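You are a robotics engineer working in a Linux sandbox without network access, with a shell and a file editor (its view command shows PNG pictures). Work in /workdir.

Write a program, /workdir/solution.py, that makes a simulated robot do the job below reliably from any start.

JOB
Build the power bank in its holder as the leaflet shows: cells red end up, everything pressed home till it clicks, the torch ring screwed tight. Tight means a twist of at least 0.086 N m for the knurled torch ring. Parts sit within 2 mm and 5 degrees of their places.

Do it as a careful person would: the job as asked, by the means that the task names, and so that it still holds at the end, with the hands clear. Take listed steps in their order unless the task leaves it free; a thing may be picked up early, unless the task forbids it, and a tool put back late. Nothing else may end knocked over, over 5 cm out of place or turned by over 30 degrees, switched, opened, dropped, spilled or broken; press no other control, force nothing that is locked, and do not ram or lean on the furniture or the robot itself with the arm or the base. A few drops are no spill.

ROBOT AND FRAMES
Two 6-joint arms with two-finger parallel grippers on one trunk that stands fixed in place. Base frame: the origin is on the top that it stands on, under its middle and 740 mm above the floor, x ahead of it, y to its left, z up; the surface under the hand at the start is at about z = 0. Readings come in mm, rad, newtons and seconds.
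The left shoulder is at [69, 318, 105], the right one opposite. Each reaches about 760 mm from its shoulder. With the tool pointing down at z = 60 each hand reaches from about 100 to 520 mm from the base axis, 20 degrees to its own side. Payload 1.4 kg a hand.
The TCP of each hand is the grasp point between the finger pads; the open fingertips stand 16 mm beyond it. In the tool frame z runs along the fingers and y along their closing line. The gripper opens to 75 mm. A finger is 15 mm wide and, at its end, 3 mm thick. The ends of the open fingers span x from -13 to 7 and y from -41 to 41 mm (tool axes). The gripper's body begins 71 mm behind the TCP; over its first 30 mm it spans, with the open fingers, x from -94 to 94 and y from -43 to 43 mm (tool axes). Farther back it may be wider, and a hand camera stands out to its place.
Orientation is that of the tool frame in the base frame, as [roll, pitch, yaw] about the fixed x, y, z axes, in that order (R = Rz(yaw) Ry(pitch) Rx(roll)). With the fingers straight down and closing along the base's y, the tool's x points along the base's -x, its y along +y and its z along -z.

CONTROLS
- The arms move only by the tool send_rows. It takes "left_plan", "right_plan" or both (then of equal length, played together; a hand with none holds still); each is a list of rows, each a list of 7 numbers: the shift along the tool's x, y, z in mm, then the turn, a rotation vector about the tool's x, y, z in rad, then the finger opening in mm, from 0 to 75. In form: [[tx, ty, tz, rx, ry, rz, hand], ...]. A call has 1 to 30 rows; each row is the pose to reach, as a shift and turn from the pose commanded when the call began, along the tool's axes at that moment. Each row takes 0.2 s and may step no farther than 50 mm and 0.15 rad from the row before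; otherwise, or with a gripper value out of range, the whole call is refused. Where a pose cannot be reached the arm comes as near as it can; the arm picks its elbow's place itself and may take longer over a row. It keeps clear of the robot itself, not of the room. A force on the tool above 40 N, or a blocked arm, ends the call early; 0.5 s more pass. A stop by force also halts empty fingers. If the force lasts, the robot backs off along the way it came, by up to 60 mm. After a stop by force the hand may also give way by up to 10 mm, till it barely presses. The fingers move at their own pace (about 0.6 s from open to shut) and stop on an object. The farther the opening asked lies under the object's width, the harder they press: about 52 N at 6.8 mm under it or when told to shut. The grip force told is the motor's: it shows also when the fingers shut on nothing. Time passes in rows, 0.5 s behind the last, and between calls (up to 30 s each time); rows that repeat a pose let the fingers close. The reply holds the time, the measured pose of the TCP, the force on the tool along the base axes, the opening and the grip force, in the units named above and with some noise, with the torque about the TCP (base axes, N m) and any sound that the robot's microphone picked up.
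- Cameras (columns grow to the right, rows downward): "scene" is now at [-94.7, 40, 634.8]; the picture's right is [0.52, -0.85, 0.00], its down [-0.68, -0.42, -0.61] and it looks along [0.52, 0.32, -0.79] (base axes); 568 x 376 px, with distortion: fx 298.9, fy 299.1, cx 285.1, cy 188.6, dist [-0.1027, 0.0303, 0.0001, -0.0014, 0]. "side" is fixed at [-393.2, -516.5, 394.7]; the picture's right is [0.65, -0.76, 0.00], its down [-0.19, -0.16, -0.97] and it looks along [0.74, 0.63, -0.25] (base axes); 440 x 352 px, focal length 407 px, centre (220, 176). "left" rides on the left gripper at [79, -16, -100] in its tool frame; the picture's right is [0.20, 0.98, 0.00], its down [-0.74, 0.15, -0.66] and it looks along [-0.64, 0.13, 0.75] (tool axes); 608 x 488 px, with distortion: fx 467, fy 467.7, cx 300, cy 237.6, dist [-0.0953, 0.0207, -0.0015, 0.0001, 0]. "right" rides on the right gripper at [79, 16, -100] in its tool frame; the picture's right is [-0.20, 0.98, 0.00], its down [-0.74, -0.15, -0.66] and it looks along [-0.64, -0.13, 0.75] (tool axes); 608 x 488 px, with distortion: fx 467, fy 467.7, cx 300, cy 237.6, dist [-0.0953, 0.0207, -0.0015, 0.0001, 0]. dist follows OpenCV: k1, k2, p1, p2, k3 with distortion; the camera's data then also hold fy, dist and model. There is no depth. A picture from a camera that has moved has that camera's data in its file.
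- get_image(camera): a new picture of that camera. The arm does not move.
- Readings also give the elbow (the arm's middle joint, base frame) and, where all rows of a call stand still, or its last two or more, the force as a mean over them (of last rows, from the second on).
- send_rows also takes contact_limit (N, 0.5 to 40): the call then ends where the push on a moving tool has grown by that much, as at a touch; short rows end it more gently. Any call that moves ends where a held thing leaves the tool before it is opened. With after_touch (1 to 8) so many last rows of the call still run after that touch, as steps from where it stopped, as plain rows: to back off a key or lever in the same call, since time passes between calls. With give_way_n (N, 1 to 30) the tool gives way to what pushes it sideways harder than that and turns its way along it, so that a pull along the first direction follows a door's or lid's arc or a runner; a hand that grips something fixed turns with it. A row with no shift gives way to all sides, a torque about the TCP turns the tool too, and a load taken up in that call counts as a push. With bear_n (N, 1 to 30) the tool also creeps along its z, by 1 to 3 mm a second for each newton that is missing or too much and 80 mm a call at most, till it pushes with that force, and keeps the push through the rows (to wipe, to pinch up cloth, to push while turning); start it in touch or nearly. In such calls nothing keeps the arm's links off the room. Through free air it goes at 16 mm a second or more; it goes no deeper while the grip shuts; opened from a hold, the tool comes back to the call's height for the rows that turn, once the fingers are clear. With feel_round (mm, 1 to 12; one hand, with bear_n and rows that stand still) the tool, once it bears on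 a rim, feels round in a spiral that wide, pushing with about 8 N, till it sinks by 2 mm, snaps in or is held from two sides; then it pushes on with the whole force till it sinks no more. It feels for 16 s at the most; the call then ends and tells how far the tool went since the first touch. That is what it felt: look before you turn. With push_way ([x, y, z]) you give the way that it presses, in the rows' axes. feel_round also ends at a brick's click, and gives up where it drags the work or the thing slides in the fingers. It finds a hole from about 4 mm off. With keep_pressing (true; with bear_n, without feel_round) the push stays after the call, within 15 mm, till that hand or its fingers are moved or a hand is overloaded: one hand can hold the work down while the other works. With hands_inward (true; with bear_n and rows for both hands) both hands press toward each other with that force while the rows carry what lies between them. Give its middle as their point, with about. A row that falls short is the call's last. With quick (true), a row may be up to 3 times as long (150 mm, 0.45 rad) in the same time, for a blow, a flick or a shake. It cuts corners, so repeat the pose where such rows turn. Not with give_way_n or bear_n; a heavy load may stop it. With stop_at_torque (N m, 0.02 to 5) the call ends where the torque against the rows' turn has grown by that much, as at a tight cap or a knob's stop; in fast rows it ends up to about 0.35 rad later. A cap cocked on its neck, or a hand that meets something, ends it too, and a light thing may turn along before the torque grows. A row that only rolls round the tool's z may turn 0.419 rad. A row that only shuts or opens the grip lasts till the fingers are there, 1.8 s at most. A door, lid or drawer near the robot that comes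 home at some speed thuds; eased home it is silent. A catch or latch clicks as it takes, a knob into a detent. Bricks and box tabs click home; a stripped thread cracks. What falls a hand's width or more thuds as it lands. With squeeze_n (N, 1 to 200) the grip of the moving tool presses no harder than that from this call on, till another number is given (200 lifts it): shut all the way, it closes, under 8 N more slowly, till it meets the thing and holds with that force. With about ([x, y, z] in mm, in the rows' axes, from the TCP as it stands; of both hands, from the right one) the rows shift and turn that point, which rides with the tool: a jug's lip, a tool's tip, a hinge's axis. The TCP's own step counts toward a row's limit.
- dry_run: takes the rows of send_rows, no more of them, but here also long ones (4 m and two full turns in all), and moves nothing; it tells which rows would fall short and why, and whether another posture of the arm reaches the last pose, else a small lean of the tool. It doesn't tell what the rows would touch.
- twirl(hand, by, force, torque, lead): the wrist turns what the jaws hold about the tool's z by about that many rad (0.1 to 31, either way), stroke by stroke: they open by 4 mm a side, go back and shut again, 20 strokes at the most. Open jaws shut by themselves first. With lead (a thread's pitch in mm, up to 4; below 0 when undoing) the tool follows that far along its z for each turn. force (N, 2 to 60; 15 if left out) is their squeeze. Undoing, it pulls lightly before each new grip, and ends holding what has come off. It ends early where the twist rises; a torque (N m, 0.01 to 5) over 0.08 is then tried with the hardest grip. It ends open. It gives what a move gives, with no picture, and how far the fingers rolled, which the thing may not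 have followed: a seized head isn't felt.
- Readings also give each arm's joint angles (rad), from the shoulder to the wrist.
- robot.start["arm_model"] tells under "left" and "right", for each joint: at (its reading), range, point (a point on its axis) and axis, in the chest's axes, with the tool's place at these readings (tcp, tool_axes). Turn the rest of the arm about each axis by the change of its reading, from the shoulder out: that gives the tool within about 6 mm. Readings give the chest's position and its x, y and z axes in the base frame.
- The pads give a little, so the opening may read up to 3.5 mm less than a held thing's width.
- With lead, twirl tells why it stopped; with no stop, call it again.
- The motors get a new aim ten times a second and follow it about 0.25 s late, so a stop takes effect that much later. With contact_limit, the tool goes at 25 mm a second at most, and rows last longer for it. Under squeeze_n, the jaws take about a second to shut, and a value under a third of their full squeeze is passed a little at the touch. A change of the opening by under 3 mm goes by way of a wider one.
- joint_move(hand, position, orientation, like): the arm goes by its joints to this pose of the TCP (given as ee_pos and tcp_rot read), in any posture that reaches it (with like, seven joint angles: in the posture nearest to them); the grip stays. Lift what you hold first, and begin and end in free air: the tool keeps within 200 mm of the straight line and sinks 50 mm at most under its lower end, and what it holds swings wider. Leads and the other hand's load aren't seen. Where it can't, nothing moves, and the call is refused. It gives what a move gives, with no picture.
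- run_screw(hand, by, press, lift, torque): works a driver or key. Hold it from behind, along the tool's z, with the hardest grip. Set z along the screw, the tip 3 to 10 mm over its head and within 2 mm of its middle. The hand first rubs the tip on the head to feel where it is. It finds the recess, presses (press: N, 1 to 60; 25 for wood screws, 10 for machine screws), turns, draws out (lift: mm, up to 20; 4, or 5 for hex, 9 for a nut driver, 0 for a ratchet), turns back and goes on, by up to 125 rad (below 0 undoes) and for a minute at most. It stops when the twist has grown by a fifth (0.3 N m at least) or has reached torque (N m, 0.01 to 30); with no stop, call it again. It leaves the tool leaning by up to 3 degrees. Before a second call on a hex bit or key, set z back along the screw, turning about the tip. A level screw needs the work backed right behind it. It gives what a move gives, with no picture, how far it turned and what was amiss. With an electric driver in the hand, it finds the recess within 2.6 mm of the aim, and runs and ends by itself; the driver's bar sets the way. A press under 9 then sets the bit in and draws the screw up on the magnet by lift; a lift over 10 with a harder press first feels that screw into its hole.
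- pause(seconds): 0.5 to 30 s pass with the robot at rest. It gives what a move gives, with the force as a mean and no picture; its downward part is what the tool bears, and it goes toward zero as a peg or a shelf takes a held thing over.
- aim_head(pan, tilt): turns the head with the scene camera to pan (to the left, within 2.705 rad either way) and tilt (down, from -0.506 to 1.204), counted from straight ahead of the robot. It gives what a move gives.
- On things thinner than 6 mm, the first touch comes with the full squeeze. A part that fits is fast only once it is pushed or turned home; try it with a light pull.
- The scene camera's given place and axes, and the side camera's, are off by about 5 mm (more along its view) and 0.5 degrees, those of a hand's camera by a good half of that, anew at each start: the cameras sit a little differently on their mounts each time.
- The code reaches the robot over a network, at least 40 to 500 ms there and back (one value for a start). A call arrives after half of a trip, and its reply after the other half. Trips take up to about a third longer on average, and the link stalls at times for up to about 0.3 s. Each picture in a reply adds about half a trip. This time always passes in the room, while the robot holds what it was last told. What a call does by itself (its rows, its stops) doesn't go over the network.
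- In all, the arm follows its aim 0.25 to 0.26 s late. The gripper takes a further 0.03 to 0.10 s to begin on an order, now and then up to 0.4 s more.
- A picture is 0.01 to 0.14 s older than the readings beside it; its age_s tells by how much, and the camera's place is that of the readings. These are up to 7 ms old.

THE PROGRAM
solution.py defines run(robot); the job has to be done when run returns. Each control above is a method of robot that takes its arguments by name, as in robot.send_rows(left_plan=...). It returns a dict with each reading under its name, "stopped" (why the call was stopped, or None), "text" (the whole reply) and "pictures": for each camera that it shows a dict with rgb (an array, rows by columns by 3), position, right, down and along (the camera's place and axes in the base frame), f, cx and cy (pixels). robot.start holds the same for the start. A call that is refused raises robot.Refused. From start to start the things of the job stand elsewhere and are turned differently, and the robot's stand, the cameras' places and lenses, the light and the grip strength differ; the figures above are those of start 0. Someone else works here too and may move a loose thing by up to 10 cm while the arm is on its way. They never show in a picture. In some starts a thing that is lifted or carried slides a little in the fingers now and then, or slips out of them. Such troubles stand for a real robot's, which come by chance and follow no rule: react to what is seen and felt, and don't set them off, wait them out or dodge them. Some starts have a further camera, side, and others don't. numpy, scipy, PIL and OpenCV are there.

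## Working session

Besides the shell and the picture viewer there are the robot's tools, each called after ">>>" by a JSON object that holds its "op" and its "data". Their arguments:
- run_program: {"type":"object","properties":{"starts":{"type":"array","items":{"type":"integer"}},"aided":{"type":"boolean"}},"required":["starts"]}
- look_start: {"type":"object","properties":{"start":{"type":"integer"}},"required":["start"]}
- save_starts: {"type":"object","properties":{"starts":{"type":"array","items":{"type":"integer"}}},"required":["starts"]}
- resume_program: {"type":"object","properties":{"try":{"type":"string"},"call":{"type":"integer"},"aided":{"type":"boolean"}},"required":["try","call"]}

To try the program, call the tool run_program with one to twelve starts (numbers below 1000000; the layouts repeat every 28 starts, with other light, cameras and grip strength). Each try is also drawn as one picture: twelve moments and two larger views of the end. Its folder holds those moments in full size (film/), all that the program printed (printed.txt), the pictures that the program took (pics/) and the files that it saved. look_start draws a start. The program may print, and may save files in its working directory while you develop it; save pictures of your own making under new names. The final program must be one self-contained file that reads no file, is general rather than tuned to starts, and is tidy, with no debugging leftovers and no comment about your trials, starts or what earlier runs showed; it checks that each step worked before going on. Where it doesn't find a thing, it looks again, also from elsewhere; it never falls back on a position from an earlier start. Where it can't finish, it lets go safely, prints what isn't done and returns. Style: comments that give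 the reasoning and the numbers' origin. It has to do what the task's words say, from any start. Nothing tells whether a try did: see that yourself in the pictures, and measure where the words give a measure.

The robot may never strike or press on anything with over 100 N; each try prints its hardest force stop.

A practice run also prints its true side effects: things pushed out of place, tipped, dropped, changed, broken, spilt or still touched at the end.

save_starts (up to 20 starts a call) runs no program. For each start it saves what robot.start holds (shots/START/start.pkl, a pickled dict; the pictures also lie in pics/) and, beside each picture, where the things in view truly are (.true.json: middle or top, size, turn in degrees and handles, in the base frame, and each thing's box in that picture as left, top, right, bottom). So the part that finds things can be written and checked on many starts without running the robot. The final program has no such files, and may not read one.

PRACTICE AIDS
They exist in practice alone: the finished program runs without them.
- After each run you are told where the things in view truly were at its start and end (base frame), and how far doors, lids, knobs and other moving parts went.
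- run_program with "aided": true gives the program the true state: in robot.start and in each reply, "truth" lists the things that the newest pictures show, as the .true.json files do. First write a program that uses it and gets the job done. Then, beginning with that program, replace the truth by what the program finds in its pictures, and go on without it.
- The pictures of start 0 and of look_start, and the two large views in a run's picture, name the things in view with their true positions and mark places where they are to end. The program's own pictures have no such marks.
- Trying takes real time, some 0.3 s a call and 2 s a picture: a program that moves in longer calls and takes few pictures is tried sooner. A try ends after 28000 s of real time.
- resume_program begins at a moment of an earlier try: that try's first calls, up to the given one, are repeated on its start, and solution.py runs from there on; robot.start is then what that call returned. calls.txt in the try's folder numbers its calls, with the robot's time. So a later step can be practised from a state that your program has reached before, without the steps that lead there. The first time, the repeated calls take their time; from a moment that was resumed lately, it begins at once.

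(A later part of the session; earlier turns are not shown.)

```bash
cd /workdir && cat mk.sh && cat dev/base.py && cat dev/full.py && wc src/* && cat src/70_job.py
```

```text
#!/bin/bash
cat src/*.py dev/base.py "$@" > solution.py


import pickle,os,time,traceback
cv2.setNumThreads(1)
np.set_printoptions(precision=2,suppress=True,linewidth=250)
CAP=2300;LOG=[];VIEWS=[]
def log(*a):
    with open('log.txt','a') as f: print(*a,file=f)
def vec(T): return to_vec(T)*[1,1,1,1/DEG,1/DEG,1/DEG]
class Cap(BaseException): pass
class Rec:
    def __init__(s,robot,n0=0): s.r=robot;s.start=robot.start;s.Refused=robot.Refused;s.n=n0
    def __getstate__(s): return {'n':s.n}
    def __setstate__(s,d): s.__dict__.update(d)
    def __getattr__(s,n):
        if n.startswith('__'): raise AttributeError(n)
        def f(**k):
            r=getattr(s.r,n)(**k);s.n+=1
            LOG.append((s.n,n,{a:b for a,b in k.items() if 'plan' not in a},{a:b for a,b in r.items() if a not in('pictures','text')}))
            ex={a:b for a,b in r.items() if not a.startswith(('left_','right_','chest','head','stops so')) and a not in('pictures','text','truth','clock','taken') and 'joints allow' not in a and b}
            if ex: log('   #',s.n,n,str(ex)[:330])
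            if r.get('clock',0)>CAP: raise Cap('time cap')
            return r
        return f
def keep(arm,p,tag,**k):
    if not hasattr(p,'jpg'): p.jpg=cv2.imencode('.jpg',p.rgb[:,:,::-1],[cv2.IMWRITE_JPEG_QUALITY,96,cv2.IMWRITE_JPEG_SAMPLING_FACTOR,cv2.IMWRITE_JPEG_SAMPLING_FACTOR_444])[1]
    VIEWS.append(dict(tag=tag,n=arm.robot.n,jpg=p.jpg,focal=p.focal,centre=p.centre,dist=p.dist,pose=p.pose,clear=cv2.imencode('.png',p.clear.astype(np.uint8))[1],q=arm.q,width=arm.width,hand=arm.hand,mount=arm.model.mount,**k))
def truly(T,kind):
    for l in LOG[::-1]:
        if l[1]=='get_image': return [(t['centre'],t['yaw'],t['tilt']) for t in l[3].get('truth',[]) if {'cover':'top','cell':'lithium'}.get(kind.name,kind.name) in t['name'] and np.linalg.norm(np.array(t['centre'][:2])-T[:2,3])<(14 if kind is CELL else 60)]
def run(robot):
    import sys,types
    m=types.ModuleType('sol');m.__dict__.update(globals());sys.modules['sol']=m
    for v in list(globals().values()):
        if isinstance(v,(type,types.FunctionType)) and v.__module__==__name__: v.__module__='sol'
    t=time.time()
    try: main(Rec(robot))
    except (Exception,Cap): log(traceback.format_exc());print(traceback.format_exc()[-300:])
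    finally: log('end',len(LOG),'calls',round(time.time()-t),'s, cpu',round(time.process_time()));pickle.dump((LOG,VIEWS),open('log.pkl','wb'))
def main(robot):
    Job(robot).work()
   138    612   4113 src/10_kin.py
   189   1450   9885 src/20_cam.py
   185   1527   9974 src/30_parts.py
   182   1233   9123 src/40_arm.py
   382   2952  21496 src/45_move.py
   170   1443  10564 src/50_find.py
   291   2059  16866 src/55_bench.py
   447   3859  28827 src/60_plan.py
   388   2775  22300 src/70_job.py
  2372  17910 133148 total


# ----------------------------------------------------------------------------
# The job.
# ----------------------------------------------------------------------------
# A step of the leaflet. Heights are those of the part's underside over the table: where it is stopped if it misses
# (entries), how much deeper it can go while held, and where it ends. It still goes in from play mm off.
# force makes it click; 0 if it only lies there.
# Last come where the fingertips can press on it: their places along it, its height there and their opening.
Step = collections.namedtuple("Step", "kind entries depth seat play force spots top opening")
STEPS = (Step(BLUE_PLATE, (20.8,), 0, 11, 1.4, 0, (10.5, -31.5, 31.5), 2, 0),
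         Step(GREY_SPACER, (18.2,), 4, 13, 1, 12, (10.5, -31.5, 31.5), 10, 0),
         *[Step(CELL, (23,), 3, 13, 1.2, 16, (0, 0, 0), 64, 0)] * CELL.count,
         Step(ORANGE_SPACER, (77.5,), 3.5, 70.5, 1.2, 14, (10.5, -31.5, 31.5), 10, 16),
         Step(RED_PLATE, (85.5,), 2.7, 80.5, 1, 0, (10.5, -31.5, 31.5), 2, 16),
         Step(BOARD, (85.5,), 2.5, 83, 1, 14, (10.5, -10.5), 6, 0),
         Step(SLEEVE, (78.5, 18.2), 4, 13.5, 1, 14, (0, 0), 80, 48),
         Step(COVER, (92,), 3.5, 88, 0.8, 16, (0, 0), 18, 20),
         Step(REFLECTOR, (106,), 4, 98, 0.7, 0, (0, 0), 10, 10),
         Step(RING, (106.5,), 3.3, 103.7, 0.6, 0, (), 12, 0))
RING_HOME = 99  # the ring's height when it is screwed down, three turns after its thread takes
TIGHT = 0.086  # N m


class Job(Handler):
    begun = None  # the grip and the place of the part that is on its way in

    def fast(self, more=0):
        """Whether the catches of all parts built in so far, and of so many more, were heard to take and still hold."""
        return sum(arm.catches for arm in self.arms) >= sum(step.force > 0 for step in STEPS[:len(self.built)]) + more

    def facings(self):
        """The ways along the holder (1, -1 or both) in which the hands face with the least turn of their wrists."""
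        return {1 if arm.outward(self.holder)[0] @ self.holder[:3, 0] > 0 else -1 for arm in self.arms}

    def places(self, step):
        """Where a step's part belongs, in the holder's frame, in each way that the hand may face."""
        if step.kind is CELL:
            # Row by row, away from the camera first, so that no cell hides the next one's foot.
            free = [at for at in GRID if all(apart(shift(*at), thing.pose) > 9 for thing in self.built if thing.kind is CELL)]
            return [flat(*min(free, key=lambda at: (at[1], -way * at[0])), step.seat, np.arccos(way)) for way in self.facings]
        place = shift(z=step.seat)
        if step.kind in (RED_PLATE, BOARD):  # they go on the pins of the orange spacer, which sways with the cells
            spacer = next(thing.pose for thing in self.built if thing.kind is ORANGE_SPACER)
            place = flat(*spacer[:2, 3], step.seat, yaw_of(spacer))
        return self.turnings(step.kind, [place])

    def look_past(self, arm):
        """Measures the work, and in the same picture the held thing unless the cells hide its lower end.
        Once the sleeve is round them, it hides all of the work but the board, which shows in its mouth."""
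        def in_mouth(eye):
            edges = moved(self.built[-1].pose, board_edges, eye)
            return edges[through_mouth(eye, edges, (T @ arm.held)[2, 3] + SLEEVE.size[2])]

        T, kind = inv(self.holder) @ arm.pose, arm.thing.kind
        cells = [thing.box for thing in self.built if thing.kind is CELL]
        if kind is SLEEVE and (T @ arm.held)[2, 3] < 50:
            self.weigh_up(arm, sleeve_outline)
            arm.view.clear[:] = True
            return self.fix(arm, arm.view, in_mouth)
        plain = not self.behind((T @ arm.model.mount)[:3, 3], [(T @ arm.held)[:3, 3]], cells)[0]
        self.weigh_up(arm, kind.held_edges if plain else None)
        self.fix(arm, arm.view)

    def peek(self, arm, goal):
        """A large part hides the work under it. So the hand first stops aside, where edges that run both ways show."""
        over = shift(z=max(14, self.stack + 9 - goal[2, 3])) @ goal

        def shown(offset):
            camera = inv(self.holder) @ over @ shift(*offset) @ inv(arm.held) @ arm.model.mount
            edges = self.work_edges(camera[:3, 3])
            edges = edges[arm.view.sees(arm.view.project(apply(inv(camera), edges[:, :3])), 8)]
            return min(24, *(edges[:, 6:8] ** 2).sum(0)) - np.hypot(*offset) / 25

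        for offset in sorted(itertools.product((0, -25, -50, -75), (0, -45, 45, -65, 65, -85, 85)), key=shown, reverse=True):
            T = over @ shift(*offset) @ inv(arm.held)
            if arm.room(T) > -0.1 and arm.travel(arm.aloft(arm.leaning(T), over[2, 3], arm.load), self.ceiling):
                self.look_past(arm)
                break
        arm.follow([arm.aloft(arm.leaning(over @ inv(arm.held)), over[2, 3], arm.load)], 0.6)

    def sink_beside(self, arm, goal):
        """Stops the held cell 11 mm above the others to see how it hangs, and brings its foot straight down toward goal."""
        self.travel(arm, arm.leaning(shift(z=66) @ goal @ inv(arm.held), arm.held))
        self.look_past(arm)
        arm.follow([arm.leaning(inv(arm.local) @ shift(z=z) @ goal @ inv(arm.held), arm.held) for z in (63, 62, 61, 55, 45, 30, 14)], 0.4)

    def enter(self, arm, step, goal):
        """Brings the held part over goal and lowers it by the step's depth. Each miss tells where the opening is not;
        the next aim is where it then most likely is. The camera is least sure along x, its line of sight."""
        kind, depth, offsets = step.kind, step.depth, np.array(around(0.3, 10))
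        odds = (1 + ((offsets / (1.7, 1.3)) ** 2).sum(1)) ** -2.5

        def takes(offset):
            return np.exp(-((offsets - offset) ** 2).sum(1) / (2 * step.play ** 2))

        for count in range(12):
            aim = goal @ shift(*max(offsets, key=lambda offset: odds @ takes(offset)))
            for _ in range(3):
                arm.follow([arm.above(aim @ inv(arm.held), 5.5)], 0.25)
                self.look_past(arm)
                trimmed = arm.local @ arm.model.tool(arm.q + arm.need(arm.held, aim)[0]) @ arm.held
                if tilt_of(inv(aim) @ trimmed) < 1.2 * DEG and self.sunk(arm, goal) < -1.5:
                    break
                log(" tilted", tilt_of(inv(aim) @ trimmed) / DEG, self.sunk(arm, goal))  #D
            arm.line_up(arm.held, aim, 0.45, (3 if kind.round else 0.35) * DEG)
            arm.lower(arm.held, aim @ shift(z=-depth), free=False)
            if not depth:  # it is dropped in, so it has to hang right over the opening
                log(" entered", vec(inv(goal) @ arm.pose @ arm.held))  #D
                if apart(arm.pose @ arm.held, goal) < 0.7 + 0.1 * count:
                    return
                continue
            if self.sunk(arm, goal) < 0.6 * depth and not self.fast(1):
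                arm.push(4, TIP, 1)
            log(" entered", vec(inv(goal) @ arm.pose @ arm.held), self.fast(1))  #D
            if self.sunk(arm, goal) > 0.45 * depth or self.fast(1):
                return
            log(" MISSED")  #D
            if kind is REFLECTOR:  # only now that it rests on the neck is it known how low it hangs
                arm.held = inv(arm.pose) @ shift(z=self.sunk(arm, goal)) @ arm.pose @ arm.held
            odds *= (1 - 0.75 * takes((inv(goal) @ arm.pose @ arm.held)[:2, 3])) * (1 - 0.25 * takes((inv(goal) @ aim)[:2, 3]))
            arm.lower(arm.held, aim @ shift(z=4), free=False)
        raise Trouble(f"the {kind.name} does not go in")

    @staticmethod
    def sunk(arm, goal):
        return goal[2, 3] - (arm.pose @ arm.held)[2, 3]

    def lengthwise(self, arm):
        """The yaw along the holder that is nearest to the hand's."""
        yaw = yaw_of(arm.pose @ DOWN)
        return yaw + wrap(yaw_of(self.holder) - yaw, np.pi)

    def touch(self, arm, spot, opening=0):
        """Sets the fingertips on a spot, given in the holder's frame. Far from the arm's base they have to lean."""
        upright = flat(*apply(self.holder, spot), self.lengthwise(arm)) @ DOWN @ inv(TIP)
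        goal = arm.local @ arm.model.tool(arm.leaning(inv(arm.local) @ upright, TIP)) @ TIP
        arm.rise(goal[2, 3] + 8, 0.3)
        arm.opening = opening
        arm.follow([arm.above(goal @ inv(TIP), 6)], 0.3)
        arm.line_up(TIP, goal, 1.5, 5 * DEG)
        arm.lower(TIP, shift(z=-1.5) @ goal, free=False)

    def press(self, arm, step, place, proud):
        """Presses on a part, here and there and each time harder, till it clicks.
        Tells whether the fingertips found it at its right height, which they feel to about a millimetre."""
        heights = []
        for count, along in enumerate(step.spots):
            self.touch(arm, apply(place, (along, 0, step.top + proud)), step.opening)
            before = arm.pose @ TIP  #D
            arm.push(max(step.force, 4) * (1 + 0.3 * count), TIP, (arm.pose @ TIP)[2, 3] - step.seat - step.top)
            heights.append((arm.pose @ TIP)[2, 3] - step.seat - step.top)
            log(" pressed", (inv(self.holder) @ before)[:3, 3], "to", (inv(self.holder) @ arm.pose @ TIP)[:3, 3], self.fast())  #D
            if step.force and self.fast():
                break
        return max(np.abs(heights), default=np.inf) < 1.2

    def press_again(self, kind):
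        """If a catch has come undone, presses on the parts of this kind in turn till it takes again."""
        for step, part in zip(STEPS, self.built):
            if part.kind is kind and not self.fast():
                self.view_work(self.arms[0], *part.box)
                self.press(self.arms[0], step, part.pose, 1)

    def draw(self, arm, spot, way, most):
        """Draws what lies at a spot by way (both in the holder's frame) with the fingertips on it.
        The soft wrist gives way by 6 mm for each newton of friction, so they aim beyond, by up to most."""
        self.touch(arm, spot)
        start, way = arm.pose @ TIP, self.holder[:3, :3] @ way * (1, 1, 0)
        for beyond in np.arange(1.5, most + 1, 2):
            short = way - (arm.pose @ TIP - start)[:3, 3] * (1, 1, 0)
            log("  drag", way, short)  #D
            if short @ way < np.linalg.norm(way):
                break
            arm.straight(shift(*short * (1 + beyond / np.linalg.norm(short))) @ arm.pose, pace=0.1, free=False, bear=5)
        arm.push(1, TIP, 0)

    def view_work(self, arm, place, size):
        """A picture of a box in the work, with the hand empty."""
        picture = self.look_over(arm, (self.holder @ place, size), self.lengthwise(arm))
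        self.fix(arm, picture)
        return picture

    def locate(self, picture, part, level=False):
        """A part's pose in the holder's frame as the picture shows it, or None if it is not there.
        level takes its height and tilt as known, as they must be where only one small circle shows."""
        kind, guess = part.kind, inv(picture.pose) @ self.holder @ part.pose
        edges = {CELL: cell_top_edges, REFLECTOR: seated_reflector_edges}.get(kind, kind.edges)
        prior = spread(4, 4, 0.1, 0.1, 0.1, 1) if level or edges is not kind.edges else spread(2, 2, 3, 3, 3, 2)
        fit = best_fit(picture, edges, guess, prior, (5, 14), around(4, 2 * (kind is CELL)) + [(0, 0, 5)])
        keep(self.busy, picture, kind.name, fit=fit.pose)  #D
        log(" measure", kind.name, round(fit.share, 2), vec(inv(guess) @ fit.pose), truly(self.holder @ part.pose, kind) if kind is not CELL else "")  #D
        return part.pose @ inv(guess) @ fit.pose if fit.share > 0.5 else None

    def sits(self, arm, part):
        """Looks at a part in the work. Tells whether it sits in its place, and gives its pose."""
        picture = self.view_work(arm, *part.box)
        seen = self.locate(picture, part)
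        seated = seen is not None and np.linalg.norm((seen - part.pose)[:3, 3]) < 1.8 and tilt_of(seen) < 3 * DEG
        if seated and part.kind in (ORANGE_SPACER, BOARD):  # they sway with the cells, and the next parts are guided by them
            level = self.locate(picture, part, True)
            part.pose = seen if level is None else level
        return seated, seen

    def set_in(self, arm, step, place):
        """Brings the held part into its place, pushes it home if the fingers have room, and lets go."""
        kind = step.kind
        goals = [self.holder @ place @ shift(z=entry - step.seat) for entry in step.entries]
        neighbours = [(place - thing.pose)[:2, 3] for thing in self.built if kind is thing.kind and apart(place, thing.pose) < 25]
        if step.entries[0] > 60:
            self.peek(arm, goals[0])
        elif neighbours:  # a cell comes down 4 mm farther from its neighbours, as the gap between them is only 3 mm
            self.sink_beside(arm, self.holder @ shift(*sum(neighbours) / 5) @ inv(self.holder) @ goals[0])
        else:
            self.travel(arm, arm.leaning(shift(z=14) @ goals[0] @ inv(arm.held)))
        for goal in goals:
            if self.sunk(arm, goal) < -20:
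                arm.straight(shift(z=9) @ goal @ inv(arm.held), pace=0.3, free=False)
            self.enter(arm, step, goal)
        if step.force and not any(abs(way[1]) > 10 for way in neighbours):
            for force in (step.force, 1.5 * step.force):
                if not self.fast(1):
                    arm.push(force, arm.held @ shift(z=kind.tip), -self.sunk(arm, self.holder @ place))
                    log(" pushed", force, vec(inv(self.holder @ place) @ arm.pose @ arm.held), self.fast(1))  #D
        arm.let_go(2.5 if kind is CELL else 12)

    def settle(self, arm, step, part):
        """Looks at a part that was let go, and helps it home if need be. Tells whether it is home, and gives its pose."""
        seated, seen = self.sits(arm, part)
        if part.kind is BLUE_PLATE:  # caught on the foot's rim, it is drawn downhill: a grip on it there would lift the foot
            for along in (0, -31.5, 31.5) * 2:
                if seen is not None and (tilt_of(seen) > 2 * DEG or seen[2, 3] > step.seat + 4):
                    spot = apply(seen, (along, 0, step.top))
                    self.draw(arm, spot, apply(part.pose, (along, 0, 0)) - spot + np.clip(30 * seen[:3, 2], -2, 2), 20)
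                    seated, seen = self.sits(arm, part)
        if not seated:
            down = self.press(arm, step, part.pose, 8 if seen is None else max(0, seen[2, 3] - step.seat) + 30 * tilt_of(seen))
            seated, seen = self.sits(arm, part)
            seated |= down
        return seated or step.force > 0 and self.fast(), seen

    def put_in(self, step):
        """Fetches a step's part and builds it in. If a trouble has left it at its place, it goes on from there."""
        kind, places = step.kind, self.places(step)
        if self.begun and apart(self.busy.left, self.holder @ self.begun[1]) > 10:
            self.begun = None
        if not self.begun:
            if kind is ORANGE_SPACER:  # the last chance to get at the cells
                self.right_cells()
                self.press_again(CELL)
            elif kind is COVER:  # and at the board
                self.press_again(BOARD)
            goals = [self.holder @ place @ shift(z=step.entries[0] - step.seat) for place in places]
            grip = self.fetch(kind, goals)
            self.begun = grip, next(place for place, goal in zip(places, goals) if goal is grip.goal)
        (grip, place), arm = self.begun, self.busy
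        for _ in range(3):
            part = Thing(kind, place, merit=0)
            if arm.thing:
                self.set_in(arm, step, place)
            elif self.sits(arm, part)[1] is None:
                break
            self.seen = [thing for thing in self.seen if thing.kind is not kind or apart(thing.pose, arm.left) > 12]
            self.built.append(part)
            if step.force and not self.fast():
                self.press(arm, step, place, min(arm.left[2, 3], step.entries[-1]) - step.seat)
            # Cells that have clicked are looked at when all are in.
            home, seen = (True, place) if kind is CELL and self.fast() else self.settle(arm, step, part)
            if home:
                part.merit, self.begun = 1, None
                return
            self.built.remove(part)
            if seen is None:
                break
            self.seen.append(Thing(kind, self.holder @ seen))
            self.pick(self.seen[-1], grip._replace(yaw=0))
        self.begun = None
        self.lost.add(kind)
        raise Trouble(f"the {kind.name} does not sit in its place")

    def right_cells(self):
        """A cell's top has a millimetre of play, but one that was brushed may lean farther, and the spacer takes only 1.5 mm.
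        The fingertips draw it back."""
        arm, cells = self.arms[0], [thing for thing in self.built if thing.kind is CELL]
        for _ in range(5):
            picture = self.view_work(arm, np.eye(4), (102, 39, 77))
            tops = [(cell.pose, self.locate(picture, cell)) for cell in cells]
            leaning = [(place, seen) for place, seen in tops if seen is not None and apart(place, seen) > 1.6]
            for place, seen in sorted(leaning, key=lambda pair: -apart(*pair)):
                self.draw(arm, seen[:3, 3] + (0, 0, 64), (place - seen)[:3, 3], 3)
            if not leaning:
                break

    def screw(self, arm, ring):
        """Turns the ring down its thread (1.5 mm a turn) in half turns, with a light squeeze, so that the pads slip
        before anything can strip. Near the end it goes in short steps, as pads that slip for long run off the ring.
        Once it stops, it is twisted with the hardest grip."""
        def hold(angle):
            height = max(RING_HOME, ring.pose[2, 3] - 1.5 * (90 - angle) / 360)
            return flat(*(self.holder @ ring.pose)[:2, 3], height, arm.bearing(self.holder) + angle * DEG) @ hold_at(0, RING.tip + 1)

        def arc(start, end):
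            return [arm.leaning(inv(arm.local) @ hold(angle)) for angle in np.linspace(start, end, int(abs(end - start) / 8) + 2)[1:]]

        def take_hold():
            picture = arm.look()
            self.fix(arm, picture)
            seen = self.locate(picture, ring)
            if seen is not None:
                ring.pose = shift(*seen[:3, 3])
            arm.line_up(TIP, hold(90) @ TIP, 1, 4 * DEG)
            if abs((arm.pose - hold(90))[2, 3]) > 1.5:
                arm.lower(TIP, hold(90) @ TIP)

        self.travel(arm, arm.leaning(shift(z=18) @ hold(90)), 50)
        arm.straight(hold(90), pace=0.2)
        self.again = take_hold, arc, hold  #D
        stopped = False
        for _ in range(20):
            take_hold()
            if stopped:
                arm.grip(0, squeeze_n=200)
                borne = [arm.twist(4 * TIGHT) for _ in range(3)]
                log("  borne", np.array(borne), vec(inv(hold(90)) @ arm.pose), arm.width)  #D
                if min(borne[1:]) > 2 * TIGHT and arm.width > RING.size[1] - 4:
                    return arm.grip(50)
                arm.grip(40)
            arm.grip(0, squeeze_n=15)
            stride = 30 if ring.pose[2, 3] < RING_HOME + 2 else 90
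            for angle in range(90 - stride, -91, -stride):
                felt = -arm.STIFFNESS[5] * arm.follow(arc(angle + stride, angle), free=False, bear=2)[5]
                log("  turned", angle, round(felt, 2), vec(inv(hold(angle)) @ arm.pose), arm.reply[arm.hand + "_wrist_torque"], arm.width)  #D
                stopped = felt > TIGHT and stride == 30
                if stopped:
                    break
            arm.grip(50)
            arm.follow(arc(angle, 90))
        raise Trouble("the torch ring does not come tight")

    def persist(self, action, *arguments):
        """Does something, and begins anew after a trouble, till the same one has come five times.
        Two searches in vain are enough."""
        count, troubles = len(self.built), []
        while True:
            try:
                if troubles and self.busy:
                    self.recover()
                    del self.built[count:]
                return action(*arguments)
            except Exception as trouble:  # also a refused call, or a picture that leaves a fit nothing to work on
                log("TROUBLE", trouble if isinstance(trouble, Trouble) else "BUG " + repr(trouble), [(f.name, f.lineno) for f in traceback.extract_tb(trouble.__traceback__)])  #D
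                troubles.append(str(trouble))
                if troubles.count(str(trouble)) == (2 if isinstance(trouble, NotFound) else 5) or len(troubles) == 10:
                    raise

    def work(self):
        steps = list(STEPS)
        try:
            self.persist(self.find_holder)
            self.persist(self.take_stock)
            log(' '.join(f"{t.kind.name[:4]}({t.pose[0,3]:.0f},{t.pose[1,3]:.0f},{t.pose[2,3]:.0f};{yaw_of(t.pose)/DEG:.0f})" for t in self.things))  #D
            pickle.dump((self.holder, [(t.kind.name, t.pose) for t in self.things]), open('things.pkl', 'wb'))  #D
            while steps:
                log("===", steps[0].kind.name, "t", max(a.reply["clock"] for a in self.arms), "call", self.robot.n)  #D
                self.persist(self.put_in, steps[0])
                if steps[0].kind is RING:
                    self.persist(self.screw, self.arms[0], self.built[-1])
                    self.persist(self.press_again, COVER)
                del steps[0]
            print("The power bank is built and the torch ring is tight." + " But a catch was not heard to take." * (not self.fast()))
        except Exception as trouble:
            print(f"Stopped, as {trouble}. Not done:", ", ".join(step.kind.name for step in steps))
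        self.withdraw()

    def withdraw(self):
        """Puts down whatever is held, and takes the hand away from the work."""
        for _ in range(3):
            try:
                if self.busy:
                    self.recover()
                return self.park()
            except Exception as trouble:
                print(f"The hand is not clear yet, as {trouble}.")


def run(robot):
    Job(robot).work()
```

```bash
cd /workdir && cat src/45_move.py
```

```text
# ----------------------------------------------------------------------------
# Moving one arm.
# ----------------------------------------------------------------------------
TIP = shift(2, 0, 16.6)  # the fingers' lowest point, with which they press
PARKED = np.array([0, -50, 5, -60, 0, 0]) * DEG  # leaning back, out of the scene camera's view and the other arm's way
WRIST = shift(-44, 0, -240)  # the end of the forearm, in the tool's frame
# The gripper's body (as the task gives it), its camera and its wrist, as points in the tool's frame.
BODY = np.array([(x, y, z) for y in range(-44, 45, 11) for x, z in [(x, -71) for x in range(-94, 17, 11)]
                 + [(-94, -86), (-94, -101), (16, -86), (30, -100), (45, -100), (58, -98), (70, -95), (82, -91), (94, -86), (105, -105), (75, -135)]]
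                + [(-44 + 42 * np.cos(a), 42 * np.sin(a), z) for a in np.arange(16) * np.pi / 8 for z in (-120, -140, -165, -190)])


@functools.lru_cache(maxsize=None)
def hand_points(opening):
    """The body and the fingers at this opening, so densely that no cell fits between the points."""
    outline = np.vstack([FINGER[0], HEEL, FINGER[2:], FINGER[0] + (0, 14, 0), HEEL + (0, 3, 0), FINGER_ROOT])
    pairs = ((1, 0), (7, 6), (7, 3), (2, 4), (3, 4), (4, 5), (5, 10), (0, 9), (6, 10))
    points = np.vstack([np.linspace(outline[a], outline[b], 7) for a, b in pairs]) + (0, opening / 2, 0)
    return np.vstack([BODY, points, points * (1, -1, 1)])


class Trouble(Exception):
    """A step did not go as planned."""


class NotFound(Trouble):
    """A thing was sought everywhere in vain."""


class Arm:
    # How far a joint's aim has to lie beyond it before friction lets it follow (measured by stepping to and fro).
    STICK = np.array([0.45, 0.7, 0.6, 0.66, 0.62, 0.55]) * DEG
    # How far a motor reads ahead of its link while it pulls, as the hand's camera shows.
    WIND_UP = np.array([0.14, 0, 0, 0.15, 0.11, 0.04]) * DEG
    STIFFNESS = np.array([90, 90, 90, 10, 10, 10])  # N m per rad, measured by pressing on the holder

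    def __init__(self, robot, hand):
        self.robot, self.hand = robot, hand
        self.model = ArmModel(hand)
        self.catches = 0  # how many were heard to snap in, less those heard to pop out again
        self.aim = None  # the joints of the commanded pose
        self.astray = True  # whether the commanded pose is only roughly known, as after a stop
        self.read(robot.start)
        self.opening = OPEN
        self.aloft_opening = None  # a height, and the opening that the fingers are to take when they get there
        self.lags = []  # of each free move: the joints, the way each went last, and how far it stayed behind its aim
        self.local = np.eye(4)  # what the last pictures of the work add to the model
        self.sure = None  # the inverse covariance of that
        self.thing, self.held, self.girth = None, None, 0  # what the fingers hold, its pose in the tool's frame, and its width there
        self.view = None  # the last picture of that, with it masked
        self.left = None  # the pose at which the last thing left the fingers

    def read(self, reply, swung=0):
        """Takes the joints from both their own readings and the tool's, which are rounded apart.
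        swung is the way in which the first joint has just been turned."""
        self.reply = reply
        q = read_joints(reply, self.hand)
        tool, J = jacobian(self.hand, q)
        JW = J.T @ spread(0.18, 0.18, 0.18, 0.04, 0.04, 0.04)
        q += np.linalg.solve(JW @ J + np.eye(6) / (0.04 * DEG) ** 2, JW @ to_vec(inv(tool) @ read_pose(reply, self.hand)))
        if not self.astray:
            q -= self.WIND_UP * np.r_[swung, np.tanh((self.aim - q)[1:] / (0.5 * DEG))]
            if not swung:  # its motor bears no weight and wanders in the play, while the arm stays put
                q[0] = np.clip(self.q[0], q[0] - 0.25 * DEG, q[0] + 0.25 * DEG)
        self.q = q
        self.width = reply[self.hand + "_grip_width"]
        self.catches += str(reply.get("heard")).count("snap") - str(reply.get("heard")).count("pop")

    @property
    def pose(self):
        return self.local @ self.model.tool(self.q)

    @property
    def load(self):
        """The hand and what it holds, as points in the tool's frame."""
        return np.vstack([hand_points(self.opening)] + ([apply(self.held, self.thing.kind.corners)] if self.thing else []))

    @property
    def lowest(self):
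        """The height of the lowest of those points."""
        return apply(self.pose, self.load)[:, 2].min()

    def friction(self, q):
        """For each joint near the posture q: the lead of its aim that makes up for its weight, and the lead that
        overcomes its friction. Fitted to the moves so far, near and recent ones counting most."""
        if not self.lags:
            return np.zeros(6), self.STICK
        at, way, lag = np.array(self.lags[-80:]).transpose(1, 0, 2)
        near = 0.02 + np.exp(-(((at - q) / [1.5, 0.25, 0.25, 0.3, 0.3, 0.6]) ** 2).sum(1) / 2)
        weight = (near * 0.96 ** np.arange(len(near))[::-1])[:, None] * abs(way)
        n, cross = weight.sum(0), (weight * way).sum(0)
        a, b = (weight * (lag - way * self.STICK)).sum(0), (weight * (way * lag - self.STICK)).sum(0)
        det = (n + 0.3) * (n + 1) - cross ** 2
        return (a * (n + 1) - b * cross) / det, self.STICK + (b * (n + 0.3) - a * cross) / det

    def room(self, T):
        return self.model.rooms(inv(self.local) @ T).min()

    def joints(self, T):
        if self.room(T) < 0.015:
            raise Trouble("a pose is out of reach")
        return self.model.joints(inv(self.local) @ T)

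    def learn_aim(self, rise=0.0):
        """Rows count from the commanded pose, which is not told; a joint_move to where the tool is sets it."""
        T = shift(z=rise) @ tool_at(self.hand, self.q + self.friction(self.q)[0])
        self.read(self.robot.joint_move(hand=self.hand, position=T[:3, 3].tolist(),
                                        orientation=Rotation.from_matrix(T[:3, :3]).as_euler("xyz").tolist(),
                                        like=list(self.reply[self.hand + "_joint angles"])))
        self.aim, self.astray = joints_for(self.hand, T), False

    def rows(self, aims):
        origin, rows, last = inv(tool_at(self.hand, self.aim)), [], np.zeros(3)
        for q in aims:
            v = to_vec(origin @ tool_at(self.hand, q))
            beyond = v[3:] * (1 - 2 * np.pi / max(np.linalg.norm(v[3:]), 1e-9))  # the same turn, counted past a half turn
            last = v[3:] if np.linalg.norm(last) < 2 else min(v[3:], beyond, key=lambda w: np.linalg.norm(w - last))
            rows.append([*v[:3].tolist(), *last.tolist(), float(self.opening)])
        return {self.hand + "_plan": rows}

    def send(self, aims, swung=0, **options):
        """Plays joint aims, one a row."""
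        for first in range(0, len(aims), 30):
            plan = self.rows(aims[first:first + 30])
            for q, row in zip([self.q] * 2 + aims[first:], *plan.values()):  # the arm trails its aim by nearly two rows
                if self.aloft_opening and (self.model.tool(q) @ TIP)[2, 3] > self.aloft_opening[0]:
                    self.opening, self.aloft_opening = self.aloft_opening[1], None
                row[6] = float(self.opening)
            reply = self.robot.send_rows(**plan, **options)
            self.aim = aims[first:first + 30][-1]
            self.read(reply, swung)
            stopped = reply["stopped"] or next((key for key in reply if "out of reach" in key), None)
            if stopped:
                self.aim, self.astray = self.q, True
                raise Trouble("the arm was stopped: " + str(stopped))

    def allows(self, path, then=()):
        """Whether the robot, which keeps clear of itself, would follow this path and then take these postures."""
        picked = np.unique(np.linspace(0, len(path) - 1, 22).round().astype(int))
        try:
            return not any("fall short" in key for key in self.robot.dry_run(**self.rows([path[i] for i in picked] + list(then))))
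        except self.robot.Refused:
            return False

    def steps(self, a, path, pace=1.0):
        """Splits a path of joint angles into rows; at pace 1 they keep under the limits of 50 mm and 0.15 rad
        by what the friction's lead may add. Nor do the shoulder and the elbow turn faster than that."""
        rows = []
        for b in path:
            poses = [tool_at(self.hand, a + (b - a) * t) for t in np.linspace(0, 1, 7)]
            moves = np.array([to_vec(inv(T) @ U) for T, U in zip(poses, poses[1:])])
            longest = max(np.linalg.norm(moves[:, :3], axis=1).max() / 44, np.linalg.norm(moves[:, 3:], axis=1).max() / 0.135)
            count = int(max(6 * longest, abs(b - a)[1:3].max() / 0.135) / pace) + 1
            rows += [a + (b - a) * i / count for i in range(1, count + 1)]
            a = b
        return rows

    def follow(self, path, pace=1.0, free=True, bear=0.0):
        """Moves through a list of joint readings, each joint's aim leading it by what its friction takes.
        free says that the tool touches nothing, so that the friction can be learnt from the move;
        bear is a force with which the fingertips press down meanwhile. Gives how far each joint fell short."""
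        rows = np.array(self.steps(self.q, path, pace))
        moves = np.diff(np.vstack([self.q, rows]), axis=0)
        ways = np.sign(moves) * (abs(moves) > 1e-4)
        for before, way in zip(ways, ways[1:]):  # a joint that has arrived keeps half its lead, so its play stays taken up
            way += 0.5 * np.sign(before) * (way == 0)
        rest, stick = self.friction(rows[-1])
        slack = rows + rest + ([bear * self.per_newton(q, TIP) for q in rows] if bear else 0)
        aims = list(slack + ways * stick)
        if abs(moves[-1]).max() > 0.03:  # ease out, lest the arm overshoot
            aims.insert(-1, aims[-1] - 0.25 * moves[-1])
        if len(aims) == 1:  # the robot ignores steps under a millimetre, so take a run-up within the friction
            aims.insert(0, slack[0] - moves[0] - 0.3 * ways[0] * stick)
        last = aims[-1]
        aims += [last] * 2 + [slack[-1] + 0.45 * np.sign(ways[-1]) * stick]  # wait for the arm, then slacken so that it cannot creep
        self.send(self.steps(self.aim, aims, 1.09), np.sign(ways[-1, 0]))
        off = (tool_at(self.hand, self.q) - tool_at(self.hand, rows[-1]))[:3, 3]
        if free and self.lowest < 125 and np.linalg.norm([*off[:2], max(off[2], 0)]) > 11:  # in free air it ends within 8 mm
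            raise Trouble("something is in the hand's way")
        if free:
            self.lags.append((self.q, np.trunc(ways[-1]), last - np.clip(self.q, rows[-1] - 0.6 * DEG, rows[-1] + 0.6 * DEG)))
        LOG[-1][3]['follow'] = (rows[-1], self.q, moves[-1], last - rows[-1], self.hand, free)  #D
        return rows[-1] - self.q

    def straight(self, *poses, **options):
        """Moves along straight lines through these true poses."""
        path, T = [], self.pose
        for U in poses:
            v = to_vec(inv(T) @ U)
            count = int(np.linalg.norm(v[:3]) / 20) + 1
            path += [self.joints(T @ from_vec(v * i / count)) for i in range(1, count + 1)]
            T = U
        self.follow(path, **options)

    def outward(self, T):
        """The level way from the arm's base to the tool, and the distance."""
        way = (T[:3, 3] - ARM_BASE[self.hand]) * (1, 1, 0)
        return way / np.linalg.norm(way), np.linalg.norm(way)

    def bearing(self, T):
        """The yaw of that way."""
        return np.arctan2(*self.outward(T)[0][1::-1])

    def leaning(self, T, pivot=None):
        """The joints for a pose on the way. Where the arm cannot hold it, the fingers lean outward till it can:
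        about a pivot that rides on the tool, or else so that the wrist keeps its distance from the arm's base."""
        way = self.outward(T @ WRIST)[0]
        lean = from_vec([0, 0, 0, *np.cross(way, (0, 0, 2 * DEG))])
        for _ in range(40):
            if self.model.rooms(T)[1:4].min() > 0.05:
                return np.clip(self.model.joints(T), JOINT_LOW + 0.03, JOINT_HIGH - 0.03)
            centre = shift(*(T if pivot is None else T @ pivot)[:3, 3])
            T = centre @ lean @ inv(centre) @ T
            if pivot is None:
                T = shift(*way * np.clip(170 - self.outward(T @ WRIST)[1], 0, 12)) @ T
        raise Trouble("a pose on the way is out of reach")

    def aloft(self, q, height, load):
        """The joints q, raised if need be till the hand and its load (points in the tool's frame) clear this height."""
        for _ in range(3):
            T = self.model.tool(q)
            rise = height - apply(T, load)[:, 2].min()
            if rise > 1:
                q = self.leaning(shift(z=rise) @ T)
        return q

    def ducked(self, T):
        """How far the gripper's body is under the arm's shoulder, from where the hand has to slant outward as it rises."""
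        return max(0.0, 125 - self.outward(T @ shift(z=-71))[1])

    def way_up(self, q, height, load, swing):
        """Straight up from q, or slanting outward from under the arm's shoulder. Before a swing the hand also comes
        within 400 mm of its base, where it passes what stands at the back of the table."""
        low = apply(self.model.tool(q), load)[:, 2].min()
        path = [q]
        for z in np.linspace(low, height, int(max(height - low, 0) / 22) + 2)[1:] if low < height - 1 else ():
            T = self.model.tool(path[-1])
            path.append(self.aloft(self.leaning(shift(*self.outward(T)[0] * 12) @ T) if self.ducked(T) else path[-1], z, load))
        path += path[-1:] * 2 * (len(path) > 1)  # the arm trails its aim, and would cut the corner
        T = self.model.tool(path[-1])
        way, reach = self.outward(T)
        if swing and low < height + 100 and reach > 400:
            path += [self.aloft(self.leaning(shift(*way * (400 - reach) * t) @ T), height + 20, load) for t in (0.5, 1)]
        return path

    def rise(self, height, pace):
        """Goes up till the hand and its load clear this height. Next to the robot it may have to slant outward on the way."""
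        T, left = self.model.tool(self.q), height - self.lowest
        if left > 1:
            way, rises = self.outward(T)[0], np.linspace(0, left, int(left / 14) + 2)[1:]
            for slant in (0, 0.3, 0.6, 1, 1.6, 0):
                path = [self.leaning(shift(*way * slant * max(0, z - 8)) @ shift(z=z) @ T) for z in rises]
                if self.outward(T)[1] > 350 or self.allows(path):
                    break
            self.follow(path, pace, free=False)

    def route(self, goal, height, start=None):
        """A path to the joints goal: up, across above this height, and down."""
        start, load = self.q if start is None else start, self.load
        swing = apart(self.model.tool(goal), self.model.tool(start)) > 80
        up, down = self.way_up(start, height, load, swing), self.way_up(goal, height, load, swing)
        across = [self.aloft(q, height, load) for q in self.steps(up[-1], [down[-1]], 0.9)]
        return up[1:] + across + down[-2::-1]

    def clear_route(self, goal, height, then=()):
        """A path to the joints goal that the robot allows, as well as the postures after it; else None.
        Where the robot itself is in the way, the wrist turns straight ahead of the arm."""
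        path = self.route(goal, height)
        if self.allows(path, then):
            return path
        ends = [self.aloft(q, height + 70 * (self.thing is not None), TIP[None, :3, 3]) for q in (self.q, goal)]
        if max(abs(q[0]) for q in ends) > 0.7:
            ends = [np.r_[np.clip(q[0], -0.7, 0.7), q[1:]] for q in ends]
            path = self.route(ends[0], height) + self.route(ends[1], height, ends[0]) + self.route(goal, height, ends[1])
            if self.allows(path, then):
                return path
        return None

    def can_reach(self, postures, opening, height):
        """Whether the hand could get to these postures with its fingers so far open."""
        before, self.opening = self.opening, opening
        try:
            return self.clear_route(postures[0], height, postures[1:]) is not None
        except Trouble:
            return False
        finally:
            self.opening = before

    def travel(self, goal, height, opening=None):
        """Goes to the joints goal, and sets the fingers to an opening once they are up. Tells whether there was a way."""
        path = self.clear_route(goal, height)
        if path:
            self.local, self.sure = np.eye(4), None
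            self.aloft_opening = None if opening is None else (height - 12, opening)
            self.follow(path)
        return bool(path)

    def above(self, T, height):
        """The joints from which the shoulder alone lowers the tool by that height to the pose T."""
        return self.joints(T) - np.eye(6)[1] * height / (self.outward(T)[1] - 20)

    def need(self, point, goal):
        """What the shoulder and the wrist's joints must do to bring a frame that rides on the tool to goal (place and yaw),
        and how far off it lands (x, y, yaw) by the shoulder alone."""
        level = inv(goal) @ shift(*goal[:3, 3])
        q, free, kept = self.q.copy(), [1, 3, 4, 5], [0, 1, 2, 5]
        for _ in range(3):
            at = self.model.tool(q) @ point @ level
            J = self.model.slopes(q, at)[kept, 6:12]
            q[free] += np.linalg.solve(J[:, free], to_vec(inv(self.local @ at) @ goal @ level)[kept])
        return q - self.q, (J[:, 3:] @ (q - self.q)[3:])[[0, 1, 3]]

    def nudge(self, need, **options):
        """Moves some joints a little, while friction holds the others still."""
        self.follow([self.q + need], 0.12, **options)

    def line_up(self, point, goal, within, yaw_within):
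        """Trims the wrist till the shoulder alone would bring the point to its goal."""
        for tries in range(5):
            need, off = self.need(point, goal)
            if np.hypot(*off[:2]) < within + 0.06 * tries and abs(off[2]) < yaw_within:
                break
            self.nudge(np.where(abs(need) > [9, 9, 9, within / 450, within / 320, 0.7 * yaw_within], need, 0))
        log(" lined", tries, off * [1, 1, 57.3])  #D

    def lower(self, point, goal, **options):
        """Lowers the point to its goal's height by the shoulder alone, which keeps it on a known arc."""
        self.nudge(self.need(point, goal)[0] * np.eye(6)[1], **options)

    def per_newton(self, q, point):
        """How far each joint's aim has to lie beyond it for a point of the tool to press straight down with 1 N."""
        return -self.model.slopes(q, shift(*(self.model.tool(q) @ point)[:3, 3]))[2, 6:12] / 1000 / self.STIFFNESS

    def push(self, force, point, travel):
        """Presses straight down with a point of the tool, which is expected to sink by travel, and eases off to 2 N.
        Each joint's aim is set beyond it by just what gives its share of the force, so that the soft wrist
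        neither folds nor shoves sideways."""
        end = self.joints(shift(z=-max(travel, 0)) @ self.pose)
        rest, stick = self.friction(end)
        lead = rest + stick * np.clip((end - self.q) / (0.5 * DEG), -1, 1)
        per_newton = self.per_newton(end, point)
        aims = [self.q + lead + t * (end - self.q + force * per_newton) for t in np.arange(1, 6) / 5]
        aims += [aims[-1]] * 3 + [end + rest + f * per_newton for f in (force / 2, 2)]
        self.send(self.steps(self.aim, aims))

    def touch_down(self, poses, force=0):
        """Goes down through these poses till the tool stays 3.5 mm above one, and eases off to this force there."""
        for T in poses:
            self.straight(T, pace=0.12, free=False)
            log("  down", (self.pose - T)[:3, 3])  #D
            if (self.pose - T)[2, 3] > 3.5:
                break
        self.push(force, TIP, 0)

    def twist(self, torque):
        """Twists clockwise with this torque (N m), by setting the last joint's aim just so far beyond it.
        Gives what is left of the torque once the joint has followed as far as it can."""
        rest, stick = self.friction(self.q)
        start, lead = self.q + rest, np.eye(6)[5] * (torque / self.STIFFNESS[5] + np.sign(torque) * stick[5])
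        self.send([start - share * lead for share in (0.3, 0.6, 1, 1, 1)])
        return torque - self.STIFFNESS[5] * (start - rest - self.q)[5]

    def grip(self, opening, **options):
        self.opening = opening
        self.send([self.aim], **options)

    def let_go(self, wider):
        self.thing, self.left = None, self.pose @ self.held
        self.grip(self.girth + wider)

    def look(self):
        """A picture of the hand's camera, placed by the model, with the fingers masked."""
        picture = Picture(self.robot.get_image(camera=self.hand)["pictures"][self.hand])
        picture.pose = self.pose @ self.model.mount
        picture.clear[round(0.83 * picture.height):] = False  # the gripper's rails
        for side in ((1, 1, 1), (1, -1, 1)):
            corners = (np.vstack([FINGER, FINGER_ROOT]) + (0, self.width / 2, 0)) * side
            for piece in ([0, 1, 2, 3, 4], [0, 4, 5, 6, 7, 8]):
                blot(picture, apply(inv(self.model.mount), corners[piece]), 4)
        return picture
```

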